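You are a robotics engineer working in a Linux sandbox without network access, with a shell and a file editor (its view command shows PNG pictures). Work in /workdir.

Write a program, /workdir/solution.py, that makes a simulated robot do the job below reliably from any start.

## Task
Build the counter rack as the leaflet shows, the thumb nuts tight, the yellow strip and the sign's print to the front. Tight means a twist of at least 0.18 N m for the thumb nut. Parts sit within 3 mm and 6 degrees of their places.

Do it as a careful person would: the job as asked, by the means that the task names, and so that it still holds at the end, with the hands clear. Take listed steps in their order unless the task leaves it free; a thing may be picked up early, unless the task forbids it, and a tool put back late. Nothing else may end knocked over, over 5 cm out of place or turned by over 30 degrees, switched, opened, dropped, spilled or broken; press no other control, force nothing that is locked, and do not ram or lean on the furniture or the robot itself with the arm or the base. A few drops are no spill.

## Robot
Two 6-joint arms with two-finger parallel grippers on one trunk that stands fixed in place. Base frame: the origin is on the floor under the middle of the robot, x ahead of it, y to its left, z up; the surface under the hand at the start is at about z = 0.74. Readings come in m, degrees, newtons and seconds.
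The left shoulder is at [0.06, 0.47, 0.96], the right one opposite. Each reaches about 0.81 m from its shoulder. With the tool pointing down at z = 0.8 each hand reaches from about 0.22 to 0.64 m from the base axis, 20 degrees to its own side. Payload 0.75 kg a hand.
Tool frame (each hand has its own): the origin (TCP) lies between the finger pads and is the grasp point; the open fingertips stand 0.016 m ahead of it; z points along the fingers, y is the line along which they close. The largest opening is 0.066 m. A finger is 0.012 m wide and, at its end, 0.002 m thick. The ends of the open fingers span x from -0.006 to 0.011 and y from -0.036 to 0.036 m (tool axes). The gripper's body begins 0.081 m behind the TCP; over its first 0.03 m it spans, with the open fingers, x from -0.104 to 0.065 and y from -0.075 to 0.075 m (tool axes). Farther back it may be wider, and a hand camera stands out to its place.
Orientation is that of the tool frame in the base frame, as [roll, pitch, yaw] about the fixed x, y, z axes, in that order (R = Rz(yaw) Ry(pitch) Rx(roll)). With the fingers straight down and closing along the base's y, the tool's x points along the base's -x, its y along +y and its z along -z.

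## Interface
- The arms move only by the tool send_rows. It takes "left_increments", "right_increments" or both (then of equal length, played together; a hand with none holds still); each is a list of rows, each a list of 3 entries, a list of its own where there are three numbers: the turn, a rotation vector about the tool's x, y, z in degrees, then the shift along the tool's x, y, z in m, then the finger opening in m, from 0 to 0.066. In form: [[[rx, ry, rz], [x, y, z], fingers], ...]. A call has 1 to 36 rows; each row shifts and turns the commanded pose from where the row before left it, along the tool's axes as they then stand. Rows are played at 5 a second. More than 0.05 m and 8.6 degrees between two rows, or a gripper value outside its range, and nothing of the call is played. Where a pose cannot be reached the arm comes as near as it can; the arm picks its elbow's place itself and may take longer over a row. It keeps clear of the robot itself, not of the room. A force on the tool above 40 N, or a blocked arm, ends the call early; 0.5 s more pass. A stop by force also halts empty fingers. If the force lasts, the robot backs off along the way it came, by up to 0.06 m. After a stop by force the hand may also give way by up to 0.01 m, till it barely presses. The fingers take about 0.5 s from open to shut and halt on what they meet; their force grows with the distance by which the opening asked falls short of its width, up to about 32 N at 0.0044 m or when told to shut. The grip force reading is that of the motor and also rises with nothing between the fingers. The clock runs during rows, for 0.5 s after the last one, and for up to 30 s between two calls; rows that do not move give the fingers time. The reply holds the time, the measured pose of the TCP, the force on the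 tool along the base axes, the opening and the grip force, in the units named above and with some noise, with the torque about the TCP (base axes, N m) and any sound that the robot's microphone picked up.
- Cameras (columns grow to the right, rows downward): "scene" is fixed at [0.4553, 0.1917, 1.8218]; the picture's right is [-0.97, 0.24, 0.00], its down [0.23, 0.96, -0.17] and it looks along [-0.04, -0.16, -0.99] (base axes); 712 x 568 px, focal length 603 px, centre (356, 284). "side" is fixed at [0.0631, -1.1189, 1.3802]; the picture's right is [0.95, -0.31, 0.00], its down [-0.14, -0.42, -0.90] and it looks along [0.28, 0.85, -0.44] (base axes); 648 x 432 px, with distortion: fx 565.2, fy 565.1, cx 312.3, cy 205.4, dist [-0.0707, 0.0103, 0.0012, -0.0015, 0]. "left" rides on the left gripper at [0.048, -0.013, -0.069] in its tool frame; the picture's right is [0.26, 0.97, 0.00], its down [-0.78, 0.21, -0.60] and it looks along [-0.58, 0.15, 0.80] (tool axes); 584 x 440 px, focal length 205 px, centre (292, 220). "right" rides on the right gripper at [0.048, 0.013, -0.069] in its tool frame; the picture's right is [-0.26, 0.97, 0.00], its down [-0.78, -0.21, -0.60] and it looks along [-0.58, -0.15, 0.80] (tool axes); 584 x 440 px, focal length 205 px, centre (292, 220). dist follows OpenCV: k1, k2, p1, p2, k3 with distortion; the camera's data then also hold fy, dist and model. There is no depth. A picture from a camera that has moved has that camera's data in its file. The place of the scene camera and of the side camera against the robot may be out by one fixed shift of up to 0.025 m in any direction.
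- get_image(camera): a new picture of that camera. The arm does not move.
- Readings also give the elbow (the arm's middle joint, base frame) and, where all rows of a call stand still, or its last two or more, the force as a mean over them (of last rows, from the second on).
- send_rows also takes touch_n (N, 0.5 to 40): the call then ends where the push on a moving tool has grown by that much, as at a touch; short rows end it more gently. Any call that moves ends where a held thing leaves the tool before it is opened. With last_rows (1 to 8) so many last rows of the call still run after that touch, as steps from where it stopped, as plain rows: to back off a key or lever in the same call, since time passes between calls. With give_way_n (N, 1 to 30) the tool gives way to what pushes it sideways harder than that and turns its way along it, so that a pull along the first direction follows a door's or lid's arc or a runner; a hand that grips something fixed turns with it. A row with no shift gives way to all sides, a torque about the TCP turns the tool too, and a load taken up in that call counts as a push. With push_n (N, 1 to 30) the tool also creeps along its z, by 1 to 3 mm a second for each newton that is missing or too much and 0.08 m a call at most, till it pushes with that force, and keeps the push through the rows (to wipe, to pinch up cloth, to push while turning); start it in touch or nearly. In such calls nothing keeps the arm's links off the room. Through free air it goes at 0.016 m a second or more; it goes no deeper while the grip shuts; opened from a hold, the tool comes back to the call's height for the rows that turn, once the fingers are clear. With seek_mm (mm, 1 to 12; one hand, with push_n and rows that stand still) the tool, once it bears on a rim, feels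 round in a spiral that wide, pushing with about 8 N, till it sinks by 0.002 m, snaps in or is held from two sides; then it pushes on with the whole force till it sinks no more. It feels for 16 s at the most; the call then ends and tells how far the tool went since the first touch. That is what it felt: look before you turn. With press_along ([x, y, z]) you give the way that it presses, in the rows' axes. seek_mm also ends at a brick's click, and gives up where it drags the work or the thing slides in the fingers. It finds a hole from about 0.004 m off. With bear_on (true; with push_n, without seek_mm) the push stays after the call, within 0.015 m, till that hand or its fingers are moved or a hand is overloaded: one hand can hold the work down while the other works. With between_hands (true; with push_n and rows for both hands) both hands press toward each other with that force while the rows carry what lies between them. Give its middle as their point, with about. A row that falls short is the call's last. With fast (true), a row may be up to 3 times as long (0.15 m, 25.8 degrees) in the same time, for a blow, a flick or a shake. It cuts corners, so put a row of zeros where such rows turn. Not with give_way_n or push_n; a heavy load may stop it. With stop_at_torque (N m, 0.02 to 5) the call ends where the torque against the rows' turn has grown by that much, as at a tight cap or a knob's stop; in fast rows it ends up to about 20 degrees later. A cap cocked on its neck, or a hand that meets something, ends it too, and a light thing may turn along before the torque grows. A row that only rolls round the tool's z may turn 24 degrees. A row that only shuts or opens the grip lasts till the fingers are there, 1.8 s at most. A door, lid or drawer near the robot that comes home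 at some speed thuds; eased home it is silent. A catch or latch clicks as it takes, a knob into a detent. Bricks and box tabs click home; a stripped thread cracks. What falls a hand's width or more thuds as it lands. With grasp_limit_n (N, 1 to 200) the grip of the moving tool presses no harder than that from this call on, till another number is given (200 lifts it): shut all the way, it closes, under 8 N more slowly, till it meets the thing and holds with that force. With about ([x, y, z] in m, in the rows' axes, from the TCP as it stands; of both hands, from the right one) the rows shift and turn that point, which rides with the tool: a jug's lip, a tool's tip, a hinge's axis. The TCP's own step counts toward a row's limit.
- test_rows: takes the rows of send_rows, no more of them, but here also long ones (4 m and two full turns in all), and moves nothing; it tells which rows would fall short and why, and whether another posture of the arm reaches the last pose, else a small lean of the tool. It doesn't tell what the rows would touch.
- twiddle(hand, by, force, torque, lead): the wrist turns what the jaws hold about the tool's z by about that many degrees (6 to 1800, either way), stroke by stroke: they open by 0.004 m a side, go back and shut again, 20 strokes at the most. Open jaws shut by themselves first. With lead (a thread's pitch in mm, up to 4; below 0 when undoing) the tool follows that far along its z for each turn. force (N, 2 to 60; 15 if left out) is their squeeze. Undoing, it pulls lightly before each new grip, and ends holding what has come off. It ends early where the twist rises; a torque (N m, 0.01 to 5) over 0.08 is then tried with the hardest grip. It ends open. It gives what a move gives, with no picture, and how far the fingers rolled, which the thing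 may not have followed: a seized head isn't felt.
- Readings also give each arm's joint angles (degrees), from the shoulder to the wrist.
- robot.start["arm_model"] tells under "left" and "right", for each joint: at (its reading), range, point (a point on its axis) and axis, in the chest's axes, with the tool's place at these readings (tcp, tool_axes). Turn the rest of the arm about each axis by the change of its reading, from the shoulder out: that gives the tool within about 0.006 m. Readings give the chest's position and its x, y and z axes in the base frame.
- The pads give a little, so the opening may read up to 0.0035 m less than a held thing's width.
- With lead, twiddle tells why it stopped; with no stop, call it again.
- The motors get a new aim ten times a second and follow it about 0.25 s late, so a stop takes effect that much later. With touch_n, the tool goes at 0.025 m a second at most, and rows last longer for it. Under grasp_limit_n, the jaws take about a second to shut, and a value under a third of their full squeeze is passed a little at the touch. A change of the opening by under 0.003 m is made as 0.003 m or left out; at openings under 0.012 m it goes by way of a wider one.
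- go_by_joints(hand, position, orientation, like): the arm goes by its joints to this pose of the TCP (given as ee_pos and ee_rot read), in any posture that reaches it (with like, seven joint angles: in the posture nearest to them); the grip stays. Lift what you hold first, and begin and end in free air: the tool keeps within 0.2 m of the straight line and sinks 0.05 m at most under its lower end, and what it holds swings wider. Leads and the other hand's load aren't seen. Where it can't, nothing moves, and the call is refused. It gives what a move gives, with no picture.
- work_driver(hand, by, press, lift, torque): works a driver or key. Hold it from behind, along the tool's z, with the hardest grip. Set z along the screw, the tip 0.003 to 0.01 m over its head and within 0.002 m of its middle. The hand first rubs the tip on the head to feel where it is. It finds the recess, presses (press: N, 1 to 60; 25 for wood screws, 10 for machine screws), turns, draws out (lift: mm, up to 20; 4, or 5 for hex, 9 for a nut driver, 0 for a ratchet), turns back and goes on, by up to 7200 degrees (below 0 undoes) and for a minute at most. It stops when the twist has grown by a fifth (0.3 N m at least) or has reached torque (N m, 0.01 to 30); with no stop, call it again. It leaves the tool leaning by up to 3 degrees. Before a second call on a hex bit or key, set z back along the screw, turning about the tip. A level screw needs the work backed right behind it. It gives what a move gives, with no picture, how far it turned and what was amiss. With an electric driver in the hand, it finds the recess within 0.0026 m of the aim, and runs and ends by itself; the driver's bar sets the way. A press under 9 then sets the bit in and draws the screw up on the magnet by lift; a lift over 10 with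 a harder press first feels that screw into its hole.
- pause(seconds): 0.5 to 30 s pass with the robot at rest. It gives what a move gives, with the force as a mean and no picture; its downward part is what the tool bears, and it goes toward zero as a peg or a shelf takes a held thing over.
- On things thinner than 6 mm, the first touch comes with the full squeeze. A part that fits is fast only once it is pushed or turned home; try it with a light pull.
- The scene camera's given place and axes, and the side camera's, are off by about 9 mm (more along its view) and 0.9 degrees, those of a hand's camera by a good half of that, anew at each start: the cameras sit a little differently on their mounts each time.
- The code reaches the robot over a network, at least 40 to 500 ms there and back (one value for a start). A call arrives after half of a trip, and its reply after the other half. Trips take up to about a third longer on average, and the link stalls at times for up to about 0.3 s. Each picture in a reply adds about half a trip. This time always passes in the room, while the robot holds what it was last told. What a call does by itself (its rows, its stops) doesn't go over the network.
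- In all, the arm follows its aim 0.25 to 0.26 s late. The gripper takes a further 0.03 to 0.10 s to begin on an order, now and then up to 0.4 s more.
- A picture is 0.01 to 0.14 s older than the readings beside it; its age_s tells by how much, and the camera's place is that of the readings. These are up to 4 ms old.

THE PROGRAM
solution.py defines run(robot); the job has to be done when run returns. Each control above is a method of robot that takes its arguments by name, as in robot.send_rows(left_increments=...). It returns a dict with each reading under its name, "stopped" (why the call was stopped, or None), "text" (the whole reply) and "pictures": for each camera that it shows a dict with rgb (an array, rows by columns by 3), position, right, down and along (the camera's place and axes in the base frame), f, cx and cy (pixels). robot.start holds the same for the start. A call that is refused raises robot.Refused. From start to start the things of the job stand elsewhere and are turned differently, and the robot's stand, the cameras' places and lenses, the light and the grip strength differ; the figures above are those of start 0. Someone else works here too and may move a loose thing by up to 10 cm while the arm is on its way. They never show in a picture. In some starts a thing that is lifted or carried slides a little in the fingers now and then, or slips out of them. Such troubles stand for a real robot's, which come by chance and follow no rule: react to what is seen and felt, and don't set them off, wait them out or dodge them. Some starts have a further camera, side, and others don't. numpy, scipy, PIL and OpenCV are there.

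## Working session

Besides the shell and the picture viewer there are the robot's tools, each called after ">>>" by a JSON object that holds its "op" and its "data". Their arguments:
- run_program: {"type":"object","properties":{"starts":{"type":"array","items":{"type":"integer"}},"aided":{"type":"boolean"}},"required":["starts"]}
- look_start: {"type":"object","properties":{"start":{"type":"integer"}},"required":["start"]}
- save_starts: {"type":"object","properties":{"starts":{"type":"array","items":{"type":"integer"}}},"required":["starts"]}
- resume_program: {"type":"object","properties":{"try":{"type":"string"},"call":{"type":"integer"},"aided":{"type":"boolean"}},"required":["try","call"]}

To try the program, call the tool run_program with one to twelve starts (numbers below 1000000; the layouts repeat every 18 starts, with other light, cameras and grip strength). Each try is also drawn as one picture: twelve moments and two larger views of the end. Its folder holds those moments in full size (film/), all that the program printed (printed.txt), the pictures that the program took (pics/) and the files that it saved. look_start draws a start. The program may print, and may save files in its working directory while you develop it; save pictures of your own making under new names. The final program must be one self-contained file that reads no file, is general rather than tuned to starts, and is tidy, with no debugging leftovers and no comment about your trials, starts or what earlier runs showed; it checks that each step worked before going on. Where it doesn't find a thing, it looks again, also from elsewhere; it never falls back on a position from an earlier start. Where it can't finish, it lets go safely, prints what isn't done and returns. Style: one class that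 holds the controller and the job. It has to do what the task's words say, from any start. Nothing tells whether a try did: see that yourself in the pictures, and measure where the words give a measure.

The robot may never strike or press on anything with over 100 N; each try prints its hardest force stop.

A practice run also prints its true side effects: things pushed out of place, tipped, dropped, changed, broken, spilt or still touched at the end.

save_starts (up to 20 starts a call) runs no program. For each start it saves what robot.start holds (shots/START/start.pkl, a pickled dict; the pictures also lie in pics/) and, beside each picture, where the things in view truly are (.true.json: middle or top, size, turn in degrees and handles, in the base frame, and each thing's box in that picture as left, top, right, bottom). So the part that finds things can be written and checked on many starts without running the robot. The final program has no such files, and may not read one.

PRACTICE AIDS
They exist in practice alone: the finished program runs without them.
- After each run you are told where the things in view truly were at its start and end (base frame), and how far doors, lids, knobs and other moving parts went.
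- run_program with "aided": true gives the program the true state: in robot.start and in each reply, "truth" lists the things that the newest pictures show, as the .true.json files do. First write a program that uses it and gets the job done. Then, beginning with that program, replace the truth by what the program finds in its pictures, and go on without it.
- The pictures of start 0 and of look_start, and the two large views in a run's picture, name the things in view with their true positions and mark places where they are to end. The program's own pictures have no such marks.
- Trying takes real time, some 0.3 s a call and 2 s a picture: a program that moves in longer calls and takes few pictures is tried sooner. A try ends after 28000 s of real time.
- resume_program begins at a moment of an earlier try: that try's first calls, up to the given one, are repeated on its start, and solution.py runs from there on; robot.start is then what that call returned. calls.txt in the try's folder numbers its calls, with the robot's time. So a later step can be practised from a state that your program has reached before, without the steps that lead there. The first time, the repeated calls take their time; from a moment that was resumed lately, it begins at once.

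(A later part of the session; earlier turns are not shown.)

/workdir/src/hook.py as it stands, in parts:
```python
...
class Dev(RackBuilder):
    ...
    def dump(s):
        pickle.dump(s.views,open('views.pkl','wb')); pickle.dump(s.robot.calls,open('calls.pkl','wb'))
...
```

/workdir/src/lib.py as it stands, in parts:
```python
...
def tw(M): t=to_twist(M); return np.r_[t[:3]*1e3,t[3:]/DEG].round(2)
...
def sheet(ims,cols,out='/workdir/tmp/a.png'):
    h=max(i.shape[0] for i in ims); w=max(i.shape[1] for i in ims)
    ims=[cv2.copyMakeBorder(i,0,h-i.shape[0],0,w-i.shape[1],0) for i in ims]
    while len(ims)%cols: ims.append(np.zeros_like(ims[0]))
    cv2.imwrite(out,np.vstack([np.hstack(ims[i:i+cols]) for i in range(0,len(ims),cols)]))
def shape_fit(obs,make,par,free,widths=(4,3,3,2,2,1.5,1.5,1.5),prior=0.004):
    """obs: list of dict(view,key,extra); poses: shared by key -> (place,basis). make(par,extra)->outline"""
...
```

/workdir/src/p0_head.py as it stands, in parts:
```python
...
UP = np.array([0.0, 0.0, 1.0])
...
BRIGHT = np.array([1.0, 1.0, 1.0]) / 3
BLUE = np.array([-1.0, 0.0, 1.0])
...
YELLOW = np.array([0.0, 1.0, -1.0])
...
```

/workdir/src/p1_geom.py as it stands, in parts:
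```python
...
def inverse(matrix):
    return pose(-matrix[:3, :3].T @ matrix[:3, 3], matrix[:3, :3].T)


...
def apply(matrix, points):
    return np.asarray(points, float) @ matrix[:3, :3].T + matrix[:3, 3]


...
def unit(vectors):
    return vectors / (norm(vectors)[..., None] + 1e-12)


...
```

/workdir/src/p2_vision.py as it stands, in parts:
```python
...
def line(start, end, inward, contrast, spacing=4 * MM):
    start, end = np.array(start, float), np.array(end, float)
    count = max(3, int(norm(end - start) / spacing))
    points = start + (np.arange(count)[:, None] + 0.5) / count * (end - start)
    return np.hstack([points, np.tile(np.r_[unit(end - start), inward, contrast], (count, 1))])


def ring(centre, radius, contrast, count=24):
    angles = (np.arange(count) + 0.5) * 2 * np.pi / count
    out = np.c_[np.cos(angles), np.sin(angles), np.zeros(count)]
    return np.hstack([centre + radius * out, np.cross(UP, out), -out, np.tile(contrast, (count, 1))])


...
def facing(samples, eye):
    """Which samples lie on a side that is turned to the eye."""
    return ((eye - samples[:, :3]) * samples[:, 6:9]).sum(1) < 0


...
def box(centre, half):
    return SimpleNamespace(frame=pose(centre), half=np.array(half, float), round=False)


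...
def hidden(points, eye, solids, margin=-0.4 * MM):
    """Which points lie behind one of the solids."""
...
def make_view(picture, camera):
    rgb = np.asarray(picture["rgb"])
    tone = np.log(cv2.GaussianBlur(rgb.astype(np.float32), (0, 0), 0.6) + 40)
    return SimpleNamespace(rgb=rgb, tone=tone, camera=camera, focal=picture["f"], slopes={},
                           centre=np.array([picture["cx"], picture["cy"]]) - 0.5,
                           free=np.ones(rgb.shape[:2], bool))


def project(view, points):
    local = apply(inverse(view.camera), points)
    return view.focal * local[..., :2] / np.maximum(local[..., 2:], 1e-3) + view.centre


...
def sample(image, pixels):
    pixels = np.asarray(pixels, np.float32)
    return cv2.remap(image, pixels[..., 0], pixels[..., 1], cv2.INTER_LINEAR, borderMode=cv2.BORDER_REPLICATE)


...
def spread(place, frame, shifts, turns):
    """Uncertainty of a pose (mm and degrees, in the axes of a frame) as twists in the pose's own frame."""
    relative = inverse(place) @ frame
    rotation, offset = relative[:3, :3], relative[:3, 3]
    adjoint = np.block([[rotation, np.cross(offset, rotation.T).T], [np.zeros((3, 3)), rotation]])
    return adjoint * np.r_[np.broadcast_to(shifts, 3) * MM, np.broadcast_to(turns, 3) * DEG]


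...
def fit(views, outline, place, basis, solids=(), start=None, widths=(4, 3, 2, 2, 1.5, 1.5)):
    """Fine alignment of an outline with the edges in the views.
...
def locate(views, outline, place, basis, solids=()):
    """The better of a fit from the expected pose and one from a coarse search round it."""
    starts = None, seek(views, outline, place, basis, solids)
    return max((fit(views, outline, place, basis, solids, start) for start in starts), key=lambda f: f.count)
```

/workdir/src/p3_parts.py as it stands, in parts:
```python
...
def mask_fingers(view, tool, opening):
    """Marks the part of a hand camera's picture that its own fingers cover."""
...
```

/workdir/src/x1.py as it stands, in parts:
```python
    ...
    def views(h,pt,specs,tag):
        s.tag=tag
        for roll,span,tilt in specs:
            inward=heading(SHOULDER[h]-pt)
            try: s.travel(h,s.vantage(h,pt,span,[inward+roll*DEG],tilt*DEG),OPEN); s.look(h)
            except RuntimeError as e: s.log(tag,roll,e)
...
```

View /workdir/start0/pics/000_scene.png

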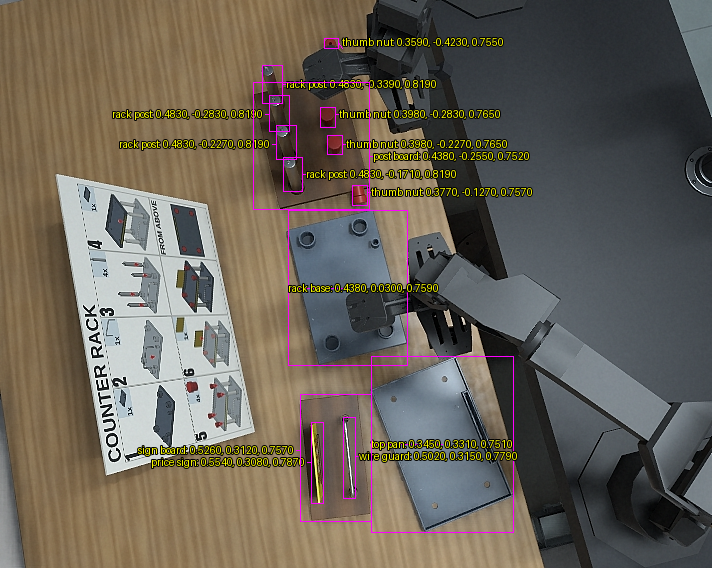

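```bash
cd /workdir; cat >> src/lib.py <<'EOF'
def load_views(run,mask=True):
    V=pickle.load(open(f'/workdir/runs/{run}/views.pkl','rb'))
    files=sorted(f for f in glob.glob(f'/workdir/runs/{run}/pics/*.png') if ('_left' in f or '_right' in f) and '/000_' not in f)
    files=files[len(files)-len(V):] if len(files)>=len(V) else files
    out=[]
    for d,f in zip(V,files):
        assert d['hand'] in f,(d['hand'],f)
        rgb=cv2.imread(f)[...,::-1]
        v=make_view(dict(rgb=rgb,f=d['focal'],cx=d['centre'][0]+.5,cy=d['centre'][1]+.5),d['camera'])
        v.__dict__.update({k:d[k] for k in d if k not in('camera','focal','centre')}); v.file=f
        if mask: mask_fingers(v,v.tool,v.opening)
        out.append(v)
    return out
EOF
cat > tmp/a.py <<'EOF'
exec(open('/workdir/src/lib.py').read())
for r in ['007_start16','007_start2','007_start0','007_start10']:
    V=load_views(r); print(r,[(v.tag,v.file[-12:-4].split('/')[-1]) for v in V if v.tag!='cal'])
V=load_views('007_start16')
sheet([v.rgb[...,::-1] for v in V if v.tag in('pan','slot')],3)
EOF
python3 tmp/a.py
```

```text
007_start16 [('pan', '034_left'), ('pan', '037_left'), ('pan', '039_left'), ('pan', '042_left'), ('slot', '044_left'), ('slot', '047_left'), ('slot', '049_left'), ('guard', '052_left'), ('guard', '054_left'), ('guard', '057_left'), ('guard', '060_left'), ('guard', '064_left'), ('posts', '68_right'), ('posts', '70_right'), ('posts', '73_right'), ('posts', '76_right'), ('posts', '78_right'), ('nut', '81_right'), ('nut', '83_right'), ('nut', '85_right'), ('nut', '88_right'), ('drag', '092_left'), ('drag', '104_left'), ('drag', '112_left')]
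007_start2 [('pan', '034_left'), ('pan', '037_left'), ('pan', '039_left'), ('pan', '042_left'), ('slot', '044_left'), ('slot', '047_left'), ('slot', '049_left'), ('guard', '052_left'), ('guard', '054_left'), ('guard', '057_left'), ('guard', '060_left'), ('guard', '063_left'), ('posts', '67_right'), ('posts', '69_right'), ('posts', '72_right'), ('posts', '75_right'), ('posts', '77_right'), ('nut', '80_right'), ('nut', '82_right'), ('nut', '84_right'), ('nut', '87_right'), ('drag', '100_left'), ('drag', '112_left'), ('drag', '120_left')]
007_start0 [('pan', '035_left'), ('pan', '038_left'), ('pan', '040_left'), ('pan', '043_left'), ('slot', '045_left'), ('slot', '048_left'), ('slot', '050_left'), ('guard', '053_left'), ('guard', '055_left'), ('guard', '058_left'), ('guard', '061_left'), ('guard', '064_left'), ('posts', '68_right'), ('posts', '70_right'), ('posts', '73_right'), ('posts', '76_right'), ('posts', '78_right'), ('nut', '81_right'), ('nut', '83_right'), ('nut', '85_right'), ('nut', '88_right'), ('drag', '095_left'), ('drag', '103_left'), ('drag', '111_left')]
007_start10 [('pan', '034_left'), ('pan', '037_left'), ('pan', '039_left'), ('pan', '042_left'), ('slot', '044_left'), ('slot', '047_left'), ('slot', '049_left'), ('guard', '052_left'), ('guard', '054_left'), ('guard', '057_left'), ('guard', '060_left'), ('guard', '063_left'), ('posts', '67_right'), ('posts', '69_right'), ('posts', '72_right'), ('posts', '75_right'), ('posts', '77_right'), ('nut', '80_right'), ('nut', '82_right'), ('nut', '84_right'), ('nut', '87_right'), ('drag', '100_left'), ('drag', '110_left'), ('drag', '118_left')]
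```

View /workdir/tmp/a.png

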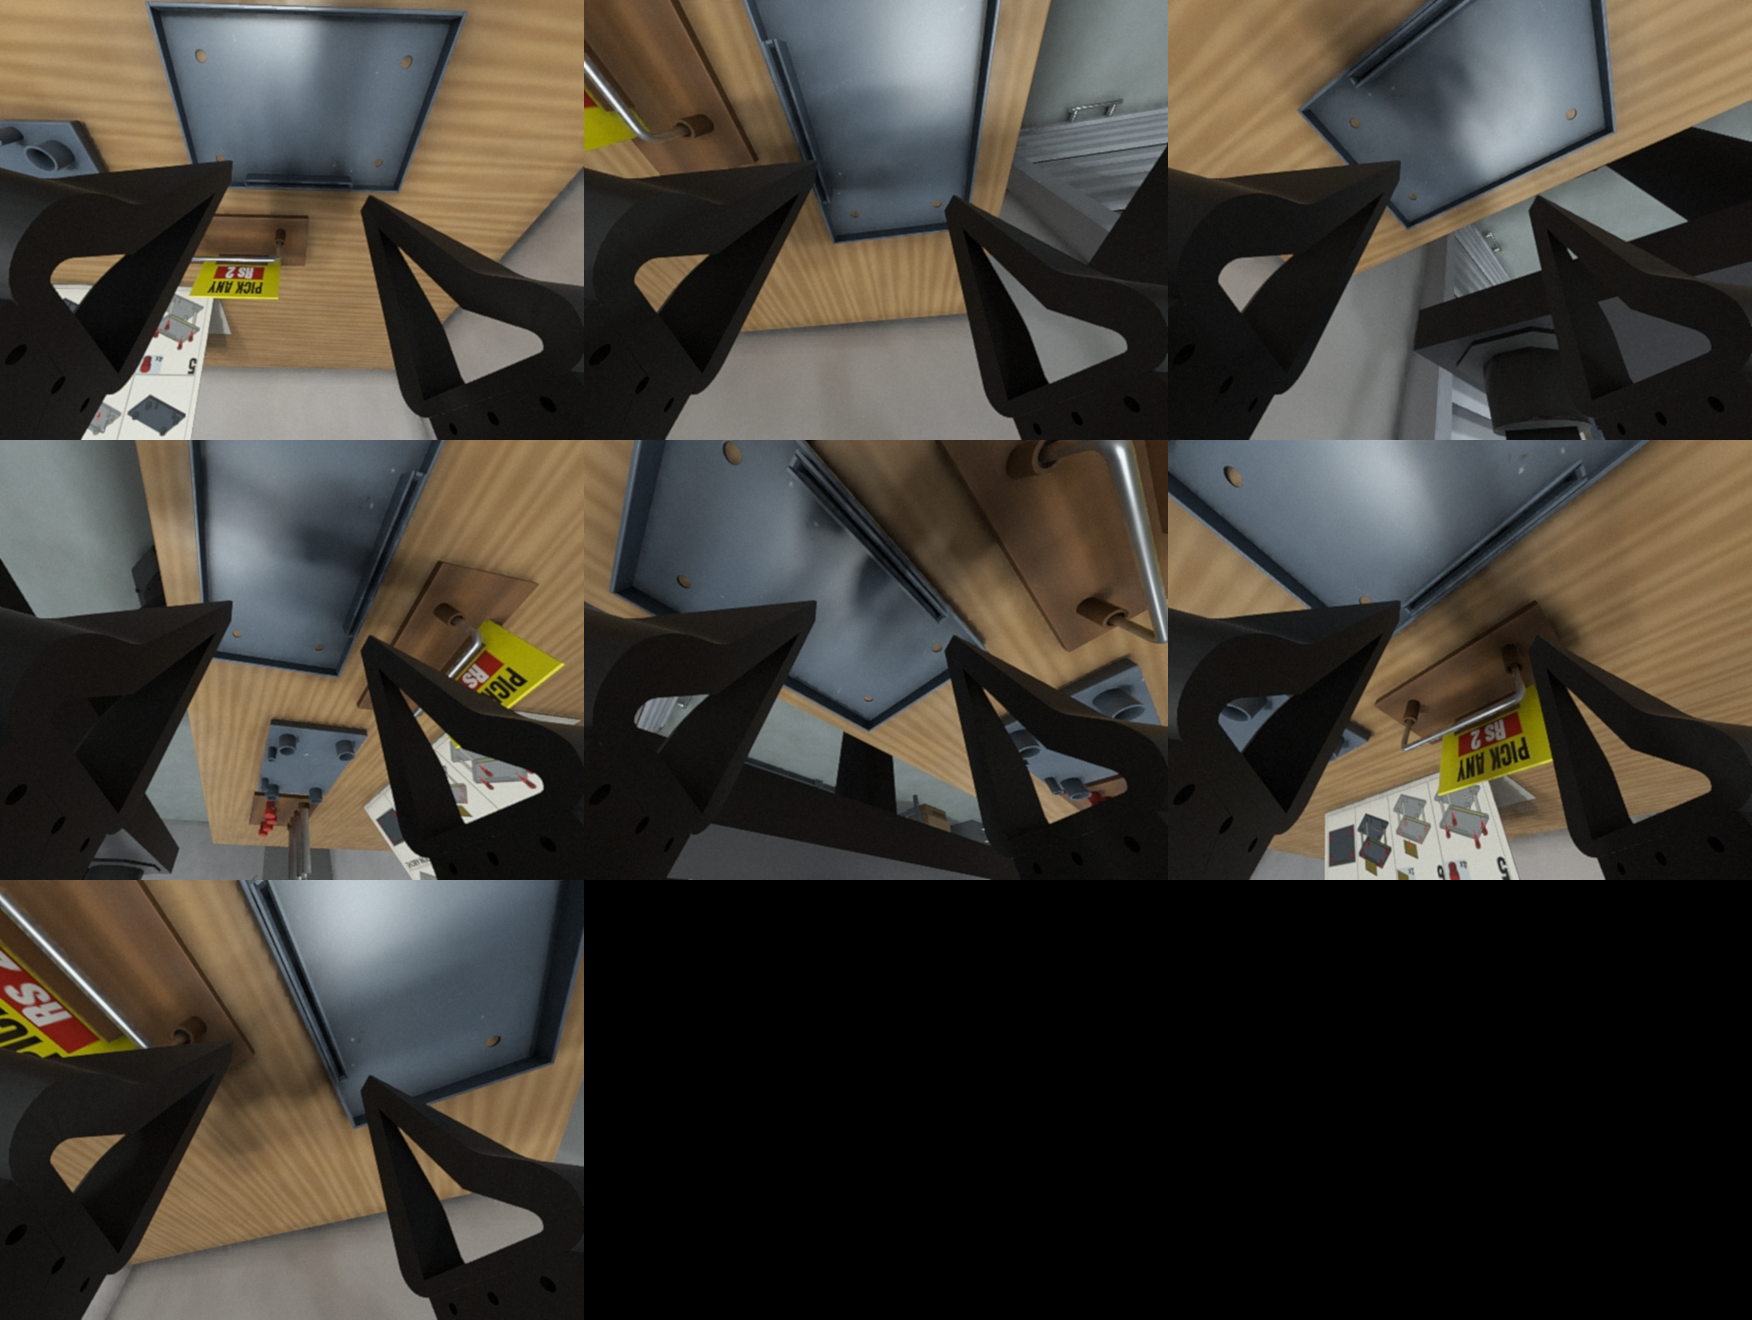

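```bash
cd /workdir; cat > tmp/a.py <<'EOF'
exec(open('/workdir/src/lib.py').read())
V=load_views('007_start16')
sheet([v.rgb[:300,:,::-1] for v in V if v.tag in('guard','posts','nut','drag')][:15],3)
EOF
python3 tmp/a.py
```

```text
(no output)
```

View /workdir/tmp/a.png

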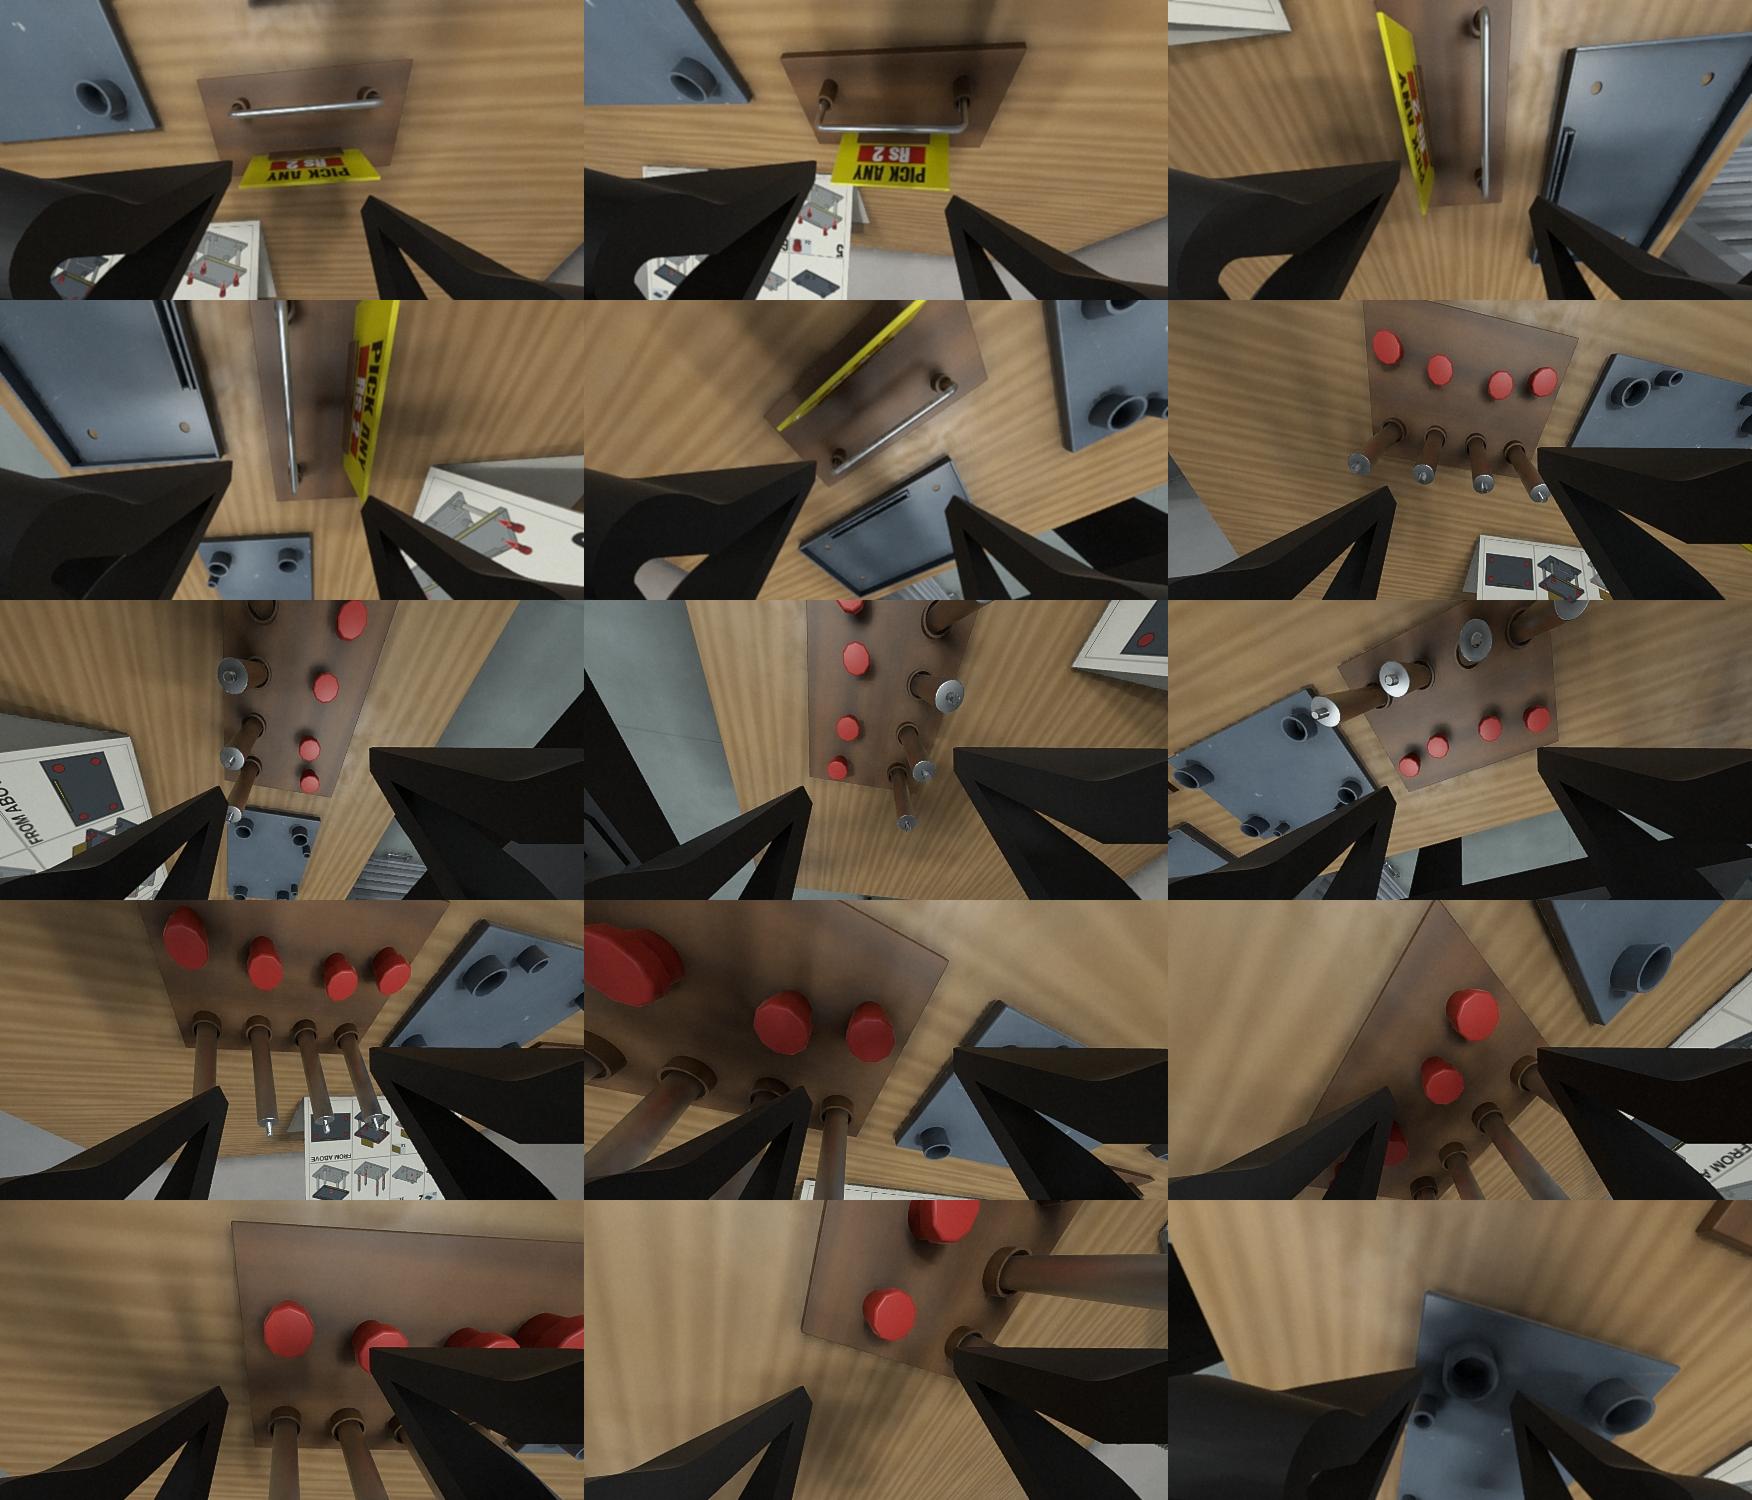

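```bash
cd /workdir; cat > tmp/a.py <<'EOF'
exec(open('/workdir/src/lib.py').read())
def z(v,box,sc,g=0.6):
    im=(255*(v.rgb[...,::-1]/255.)**g).astype(np.uint8)[box[1]:box[3],box[0]:box[2]]
    return cv2.resize(im,None,fx=sc,fy=sc,interpolation=cv2.INTER_CUBIC)
V=load_views('007_start16'); S=[v for v in V if v.tag=='slot']; P=[v for v in V if v.tag=='posts']
V2=load_views('007_start0'); S2=[v for v in V2 if v.tag=='slot']; P2=[v for v in V2 if v.tag=='posts']
sheet([z(S[0],(180,0,280,80),6),z(S[0],(310,130,410,210),6),z(S[1],(350,0,450,80),6),z(P[3],(130,50,250,146),5,.8),z(P[4],(240,180,400,260),3.75,.8),z(P[1],(200,50,320,146),5,.8)],3)
EOF
python3 tmp/a.py
```

```text
(no output)
```

View /workdir/tmp/a.png

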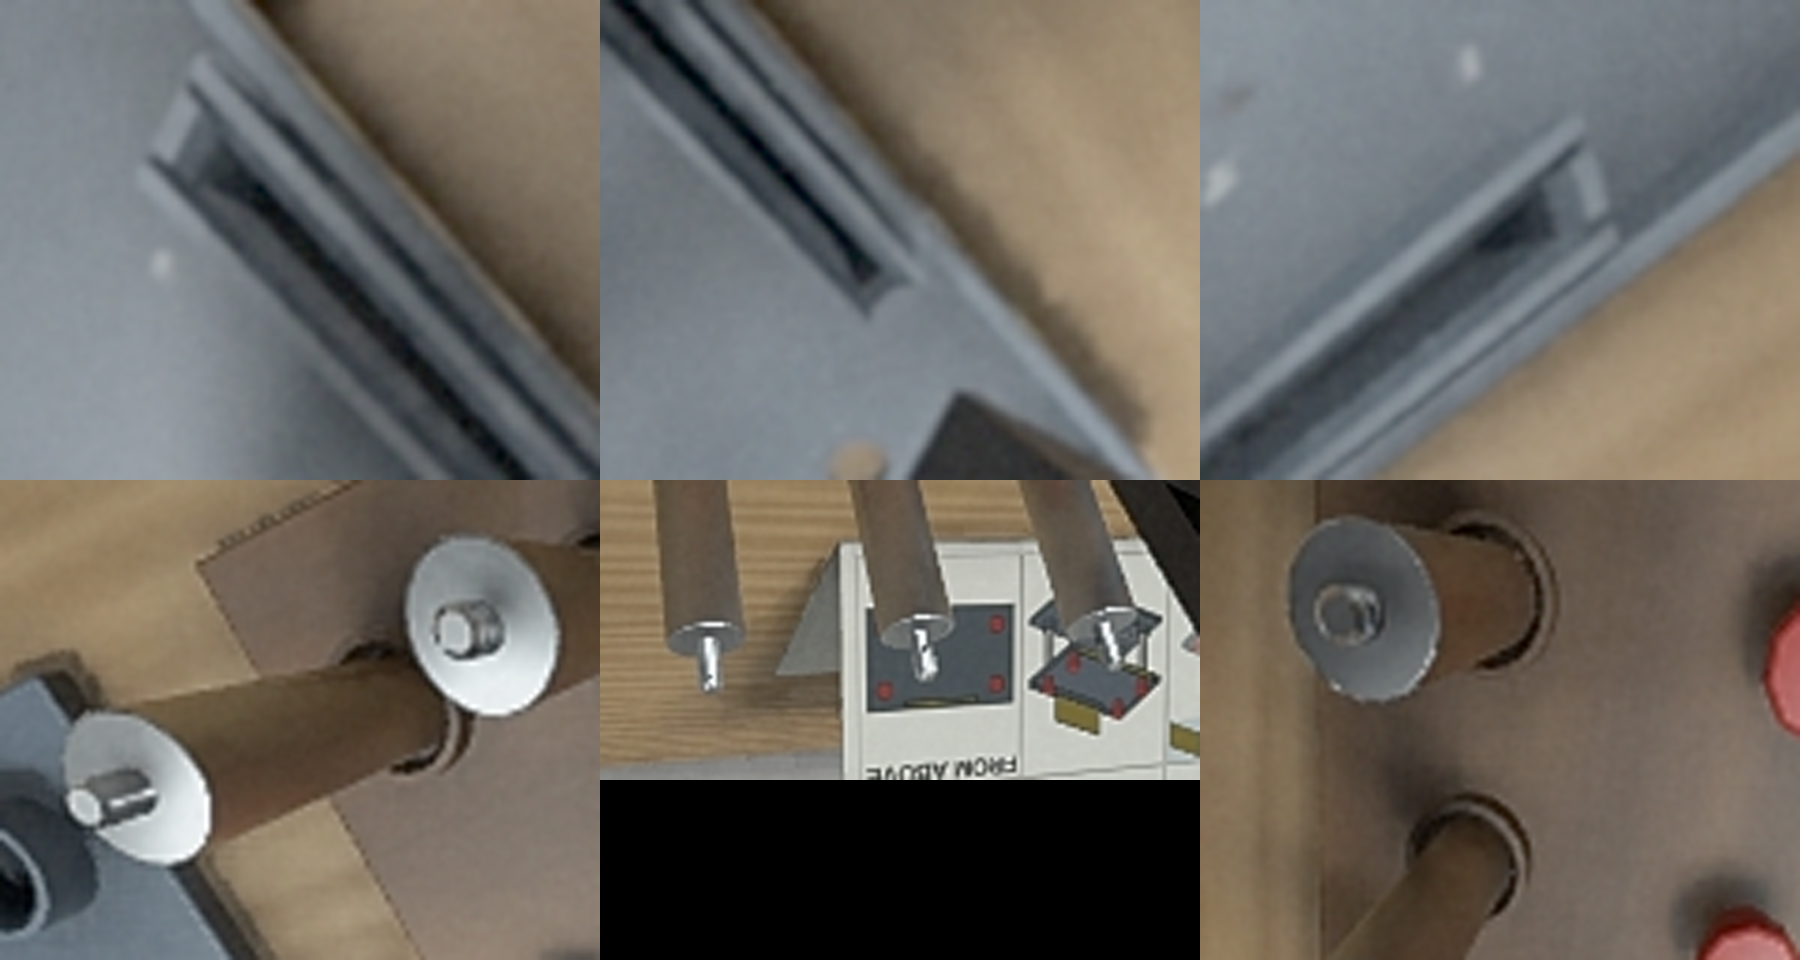

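```bash
cd /workdir; cat > tmp/a.py <<'EOF'
exec(open('/workdir/src/lib.py').read())
def make(p,extra,eye):
    E=[];vis=[]
    def add(S,v=True): E.append(S); vis.append(np.broadcast_to(v,len(S)))
    def L(a,b,inw,c,n):
        a,b=np.array(a,float),np.array(b,float); t=(np.arange(n)[:,None]+.5)/n
        return np.hstack([a+t*(b-a),np.tile(np.r_[unit(b-a),inw,c],(n,1))])
    def R(cx,cy,z,hx,hy,c,nx,ny):
        C=np.array([[-1,-1,0],[1,-1,0],[1,1,0],[-1,1,0]])*[hx,hy,0]+[cx,cy,z]
        return np.vstack([L(a,b,np.cross(UP,unit(b-a)),c,n) for a,b,n in zip(C,np.roll(C,-1,0),(nx,ny,nx,ny))])
    S=R(0,0,p['H'],p['HL'],p['HD'],BLUE,50,32); add(S,~facing(S,eye))
    S=R(0,0,0,p['HL'],p['HD'],BLUE,50,32); add(S,facing(S,eye))
    S=R(0,0,p['H'],p['HL']-p['w'],p['HD']-p['w'],-BRIGHT,50,32); add(S,~facing(S,eye)&~((S[:,1]>0.07)&(abs(S[:,0])<.07)))
    walls=[box((0,s*.079,.011),(.125,.001,.011)) for s in(1,-1)]+[box((s*.124,0,.011),(.001,.08,.011)) for s in(1,-1)]
    for sx in(1,-1):
        for sy in(1,-1):
            S=ring((sx*p['hx'],sy*p['hy'],p['fl']),p['hr'],-BLUE,12); add(S,facing(S,eye)&~hidden(S[:,:3],eye,walls))
            S=ring((sx*p['hx'],sy*p['hy'],0),p['hr'],-BLUE,12); add(S,~facing(S,eye)&~hidden(S[:,:3],eye,walls))
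    if extra:
        S=R(0,p['sy'],p['sz'],p['sx'],p['sw'],-BRIGHT,30,3); add(S)
    return np.vstack(E),np.concatenate(vis)
par=dict(H=.022,HL=.125,HD=.08,w=.002,hx=.095,hy=.048,fl=.002,hr=.005,sy=.071,sz=.022,sx=.063,sw=.004)
obs=[];poses={};VV=[]
for r in ['007_start16','007_start2','007_start0','007_start10']:
    V=[v for v in load_views(r) if v.tag in('pan','slot')]
    P=[p for k,p in V[0].parts if k=='pan'][0]
    ol=lambda e:(lambda S,m:S[m])(*make(par,0,e))
    f=locate(V[:4],ol,P,spread(P,P,(10,10,2),(.5,.5,2))); print(r,f.count,round(f.share,2),tw(inverse(P)@f.place))
    for v in V:
        g=fit([v],ol,f.place,spread(f.place,v.camera,1.5,.5)); 
        poses[v.file]=(g.place,spread(g.place,v.camera,1,.3)); obs.append(dict(view=v,key=v.file,extra=0)); VV.append(v)
par,PP,st=shape_fit((obs,poses),make,par,['H','w','hx','hy','fl','hr'],widths=(3,2,2,1.5,1.5,1.5)); print(st)
pickle.dump((par,PP),open('/workdir/tmp/pan.pkl','wb'))
# rectified slot at several heights
ims=[]
for z in (0.018,0.020,0.022,0.024):
  col=[]
  for v in [VV[i] for i in (1,3,4,5,6,11,12,13,18,19,20)]:
    xs=np.arange(-.075,.075,.00035); ys=np.arange(.058,.086,.00035)
    G=np.stack(np.meshgrid(xs,ys),-1); G=np.dstack([G,np.full(G.shape[:2],z)])
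    im=sample(np.ascontiguousarray(v.rgb),project(v,apply(PP[v.file],G))); im=(255*(im[...,::-1]/255.)**.6).astype(np.uint8)
    for y in(.065,.07,.075,.08): im[int((y-.058)/.00035),::12]=(0,0,255)
    for x in(-.065,-.06,.06,.065): im[::6,int((x+.075)/.00035)]=(0,255,0)
    col.append(im)
  ims.append(np.vstack(col))
sheet(ims,4)
EOF
python3 tmp/a.py
```

```text
007_start16 542 0.59 [-4.79 -2.   -5.74 -0.18  0.46  1.96]
007_start2 668 0.79 [ 3.63 -1.88 -4.99 -0.09  0.05  0.4 ]
007_start0 567 0.67 [ 3.32  2.21 -6.17 -0.12 -0.08  0.68]
007_start10 546 0.63 [-11.53  -8.97  -6.36   0.2    0.19   0.27]
H=22.35(0.18) w=2.84(0.01) hx=95.61(0.07) hy=48.07(0.04) fl=7.18(0.23) hr=4.81(0.04)
[(299, 277), (184, 170), (251, 233), (179, 162), (223, 125), (91, 83), (133, 112), (241, 221), (178, 169), (252, 236), (178, 168), (212, 182), (90, 82), (133, 120), (260, 242), (209, 191), (203, 193), (173, 164), (140, 130), (160, 137), (196, 181), (244, 222), (189, 180), (274, 252), (162, 157), (232, 179), (95, 81), (133, 111)]
```

View /workdir/tmp/a.png

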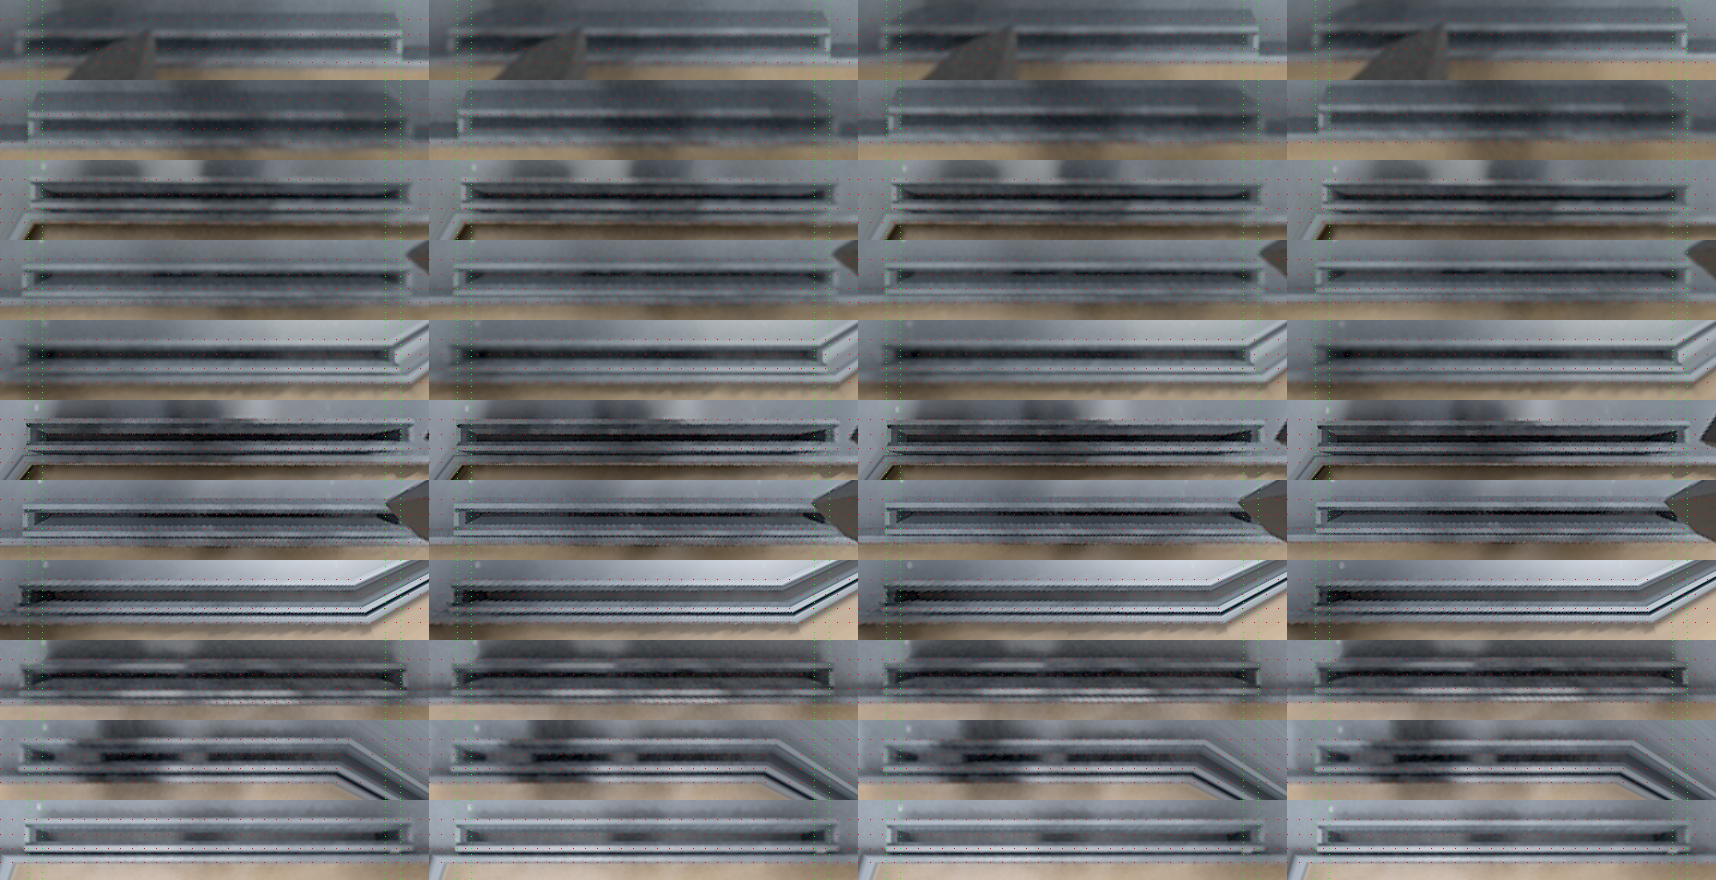

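```bash
cd /workdir; sed -i 's/par=dict(H=.022,HL=.125,HD=.08,w=.002,/par=dict(H=.016,HL=.125,HD=.08,w=.0025,/; s/sy=.071,sz=.022,sx=.063,sw=.004/sy=.069,sz=.022,sx=.063,sw=.003/; s/box((0,s\*.079,.011),(.125,.001,.011))/box((0,s*.079,.008),(.125,.001,.008))/; s/box((s\*.124,0,.011),(.001,.08,.011))/box((s*.124,0,.008),(.001,.08,.008))/; s/for z in (0.018,0.020,0.022,0.024)/for z in (0.021,0.022)/; s/\.00035/.0002/g; s/(1,3,4,5,6,11,12,13,18,19,20)/(4,5,6,11,12,13,19,20)/; s/sheet(ims,4)/sheet(ims,2)/' tmp/a.py; python3 tmp/a.py
```

```text
007_start16 828 0.91 [-4.7  -1.94  0.09 -0.19  0.38  1.98]
007_start2 809 0.95 [ 3.69 -1.87  1.4  -0.19  0.13  0.46]
007_start0 778 0.92 [ 3.32  2.1   0.11  0.05 -0.28  0.68]
007_start10 759 0.88 [-11.35  -9.21  -0.25   0.13   0.19   0.3 ]
H=15.72(0.09) w=2.85(0.01) hx=95.10(0.04) hy=48.02(0.03) fl=1.07(0.12) hr=4.50(0.03)
[(298, 298), (184, 184), (251, 251), (179, 178), (223, 147), (94, 50), (133, 123), (241, 241), (179, 179), (253, 253), (178, 178), (210, 200), (87, 85), (133, 129), (259, 259), (210, 210), (204, 204), (173, 173), (140, 138), (158, 154), (195, 194), (244, 244), (188, 188), (274, 273), (162, 162), (231, 202), (94, 94), (133, 119)]
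```

View /workdir/tmp/a.png

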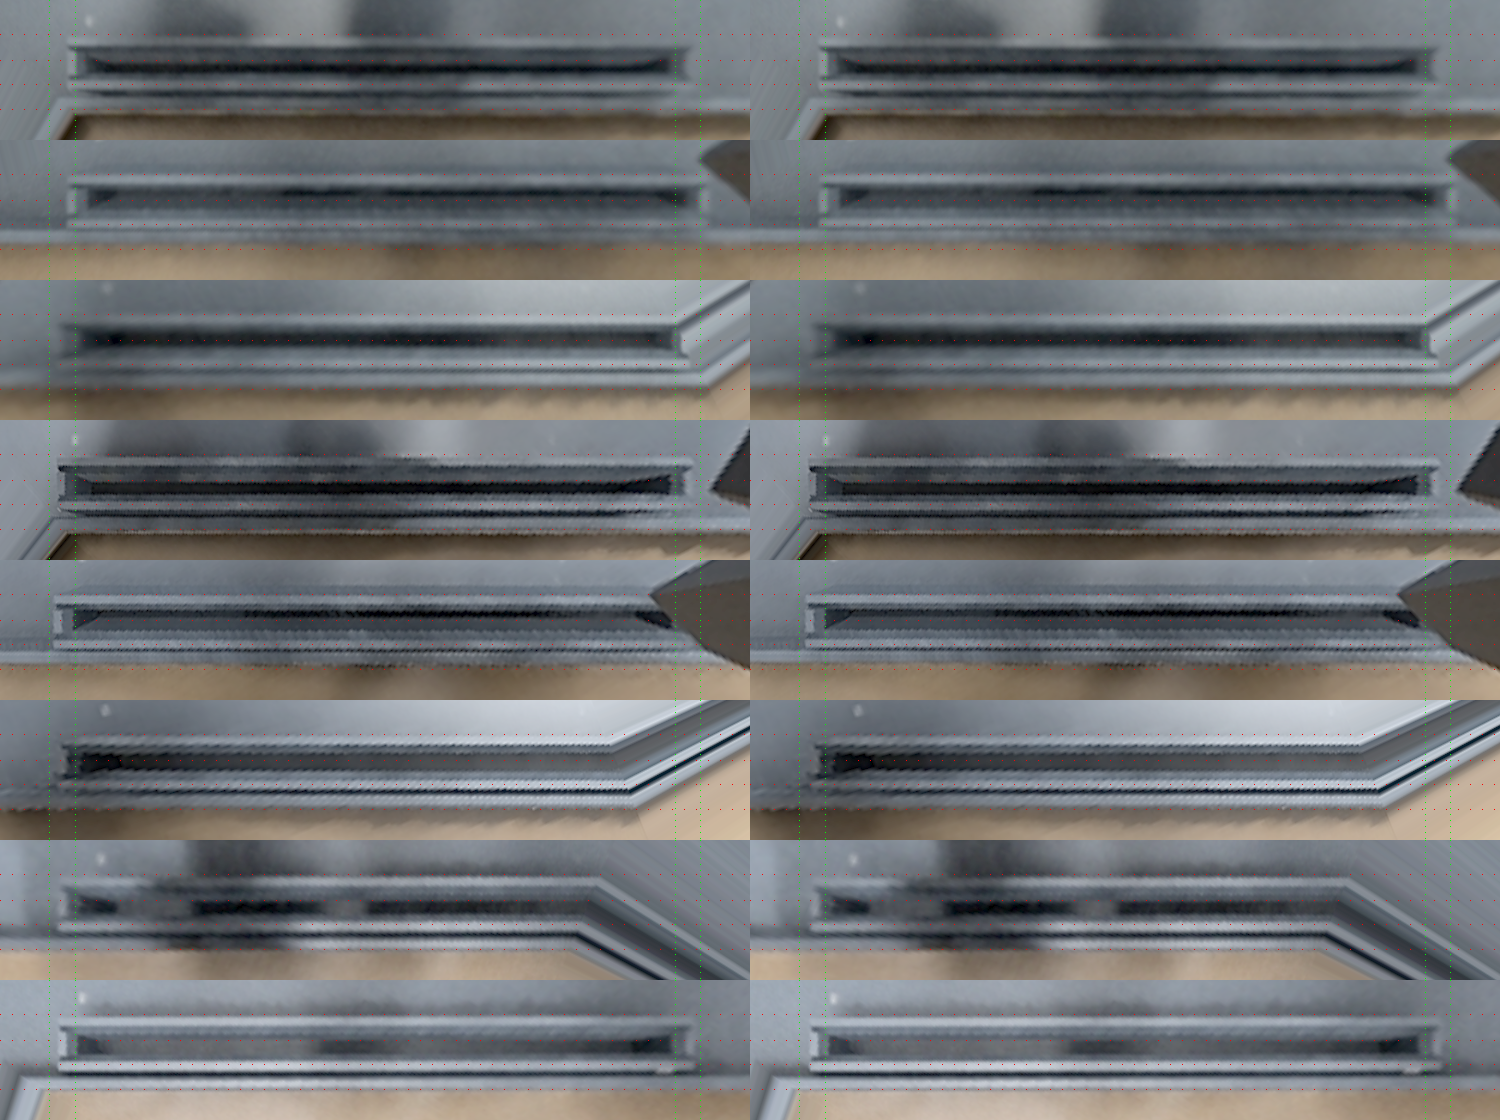

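```bash
cd /workdir; cat > tmp/b.py <<'EOF'
exec(open('/workdir/src/lib.py').read())
def rect(v,M,xs,zs,y,st=.0003,g=.7):
    X,Z=np.meshgrid(np.arange(*xs,st),np.arange(zs[1],zs[0],-st)); G=np.dstack([X,np.full(X.shape,y),Z])
    im=sample(np.ascontiguousarray(v.rgb),project(v,apply(M,G))); im=(255*(im[...,::-1]/255.)**g).astype(np.uint8)
    for z in np.arange(0,zs[1],.01): im[int((zs[1]-z)/st)-1,::12]=(0,0,255)
    for x in np.arange(-.07,.071,.01): im[::12,int((x-xs[0])/st)]=(0,255,0)
    return im
def sol(eye):
    return np.vstack([line((-.06,0,.075),(.06,0,.075),(0,0,-1),YELLOW),line((-.06,0,.015),(-.06,0,.075),(1,0,0),YELLOW),line((.06,0,.015),(.06,0,.075),(-1,0,0),YELLOW)])
ims=[]
for r in ['007_start16','007_start2','007_start0']:
    V=[v for v in load_views(r) if v.tag in('guard','slot','pan')]
    P=[p for k,p in V[0].parts if k=='sign'][0]; print(P[:3,3],[t for t in V[0].truth if 'sign' in t['name']][:2])
    for v in [V[8],V[5] if r!='007_start0' else V[7],V[9]]:
        f=locate([v],sol,P,spread(P,P,(8,8,2),(1,1,2))); print(f.count,round(f.share,2),tw(inverse(P)@f.place))
        ims.append(rect(v,f.place,(-.08,.08),(-.015,.085),0))
sheet(ims,3)
EOF
python3 tmp/b.py | cut -c1-400
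```

```text
[0.608  0.31   0.7495] [{'name': 'price sign', 'centre': [0.608, 0.31, 0.787], 'size': [0.12, 0.003, 0.075], 'yaw': -90.0, 'tilt': 0, 'foot_top_z': [0.75, 0.825]}, {'name': 'sign board', 'centre': [0.58, 0.31, 0.757], 'size': [0.2, 0.1, 0.034], 'yaw': -90.0, 'tilt': 0, 'foot_top_z': [0.74, 0.774]}]
60 1.0 [-3.53  1.32 -2.71  0.01 -0.31  0.72]
29 0.69 [-6.31  1.77 -0.48  0.02  0.37 -0.47]
38 0.63 [-5.84 -1.78  3.76 -0.76  1.14  2.29]
[0.672  0.356  0.7495] [{'name': 'price sign', 'centre': [0.672, 0.356, 0.787], 'size': [0.12, 0.003, 0.075], 'yaw': -94.0, 'tilt': 0, 'foot_top_z': [0.75, 0.825]}, {'name': 'sign board', 'centre': [0.644, 0.358, 0.757], 'size': [0.2, 0.1, 0.034], 'yaw': -94.0, 'tilt': 0, 'foot_top_z': [0.74, 0.774]}]
52 1.0 [ 3.37 -1.52 -0.43  0.38 -0.19  0.23]
5 1.0 [ 0.    1.07  0.14 -0.02 -0.11  0.21]
37 0.88 [-0.88 -0.3   0.03 -0.15 -0.03  1.21]
[0.554  0.308  0.7495] [{'name': 'price sign', 'centre': [0.554, 0.308, 0.787], 'size': [0.12, 0.003, 0.075], 'yaw': -97.0, 'tilt': 0, 'foot_top_z': [0.75, 0.825]}, {'name': 'sign board', 'centre': [0.526, 0.312, 0.757], 'size': [0.2, 0.1, 0.034], 'yaw': -97.0, 'tilt': 0, 'foot_top_z': [0.74, 0.774]}]
60 1.0 [-5.31 -1.88 -2.41  0.16  0.47  0.31]
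52 0.88 [-5.1  -2.4   3.71  0.45  0.47  0.57]
34 0.65 [-8.75 -0.98  0.33 -0.27 -0.01  0.78]
```

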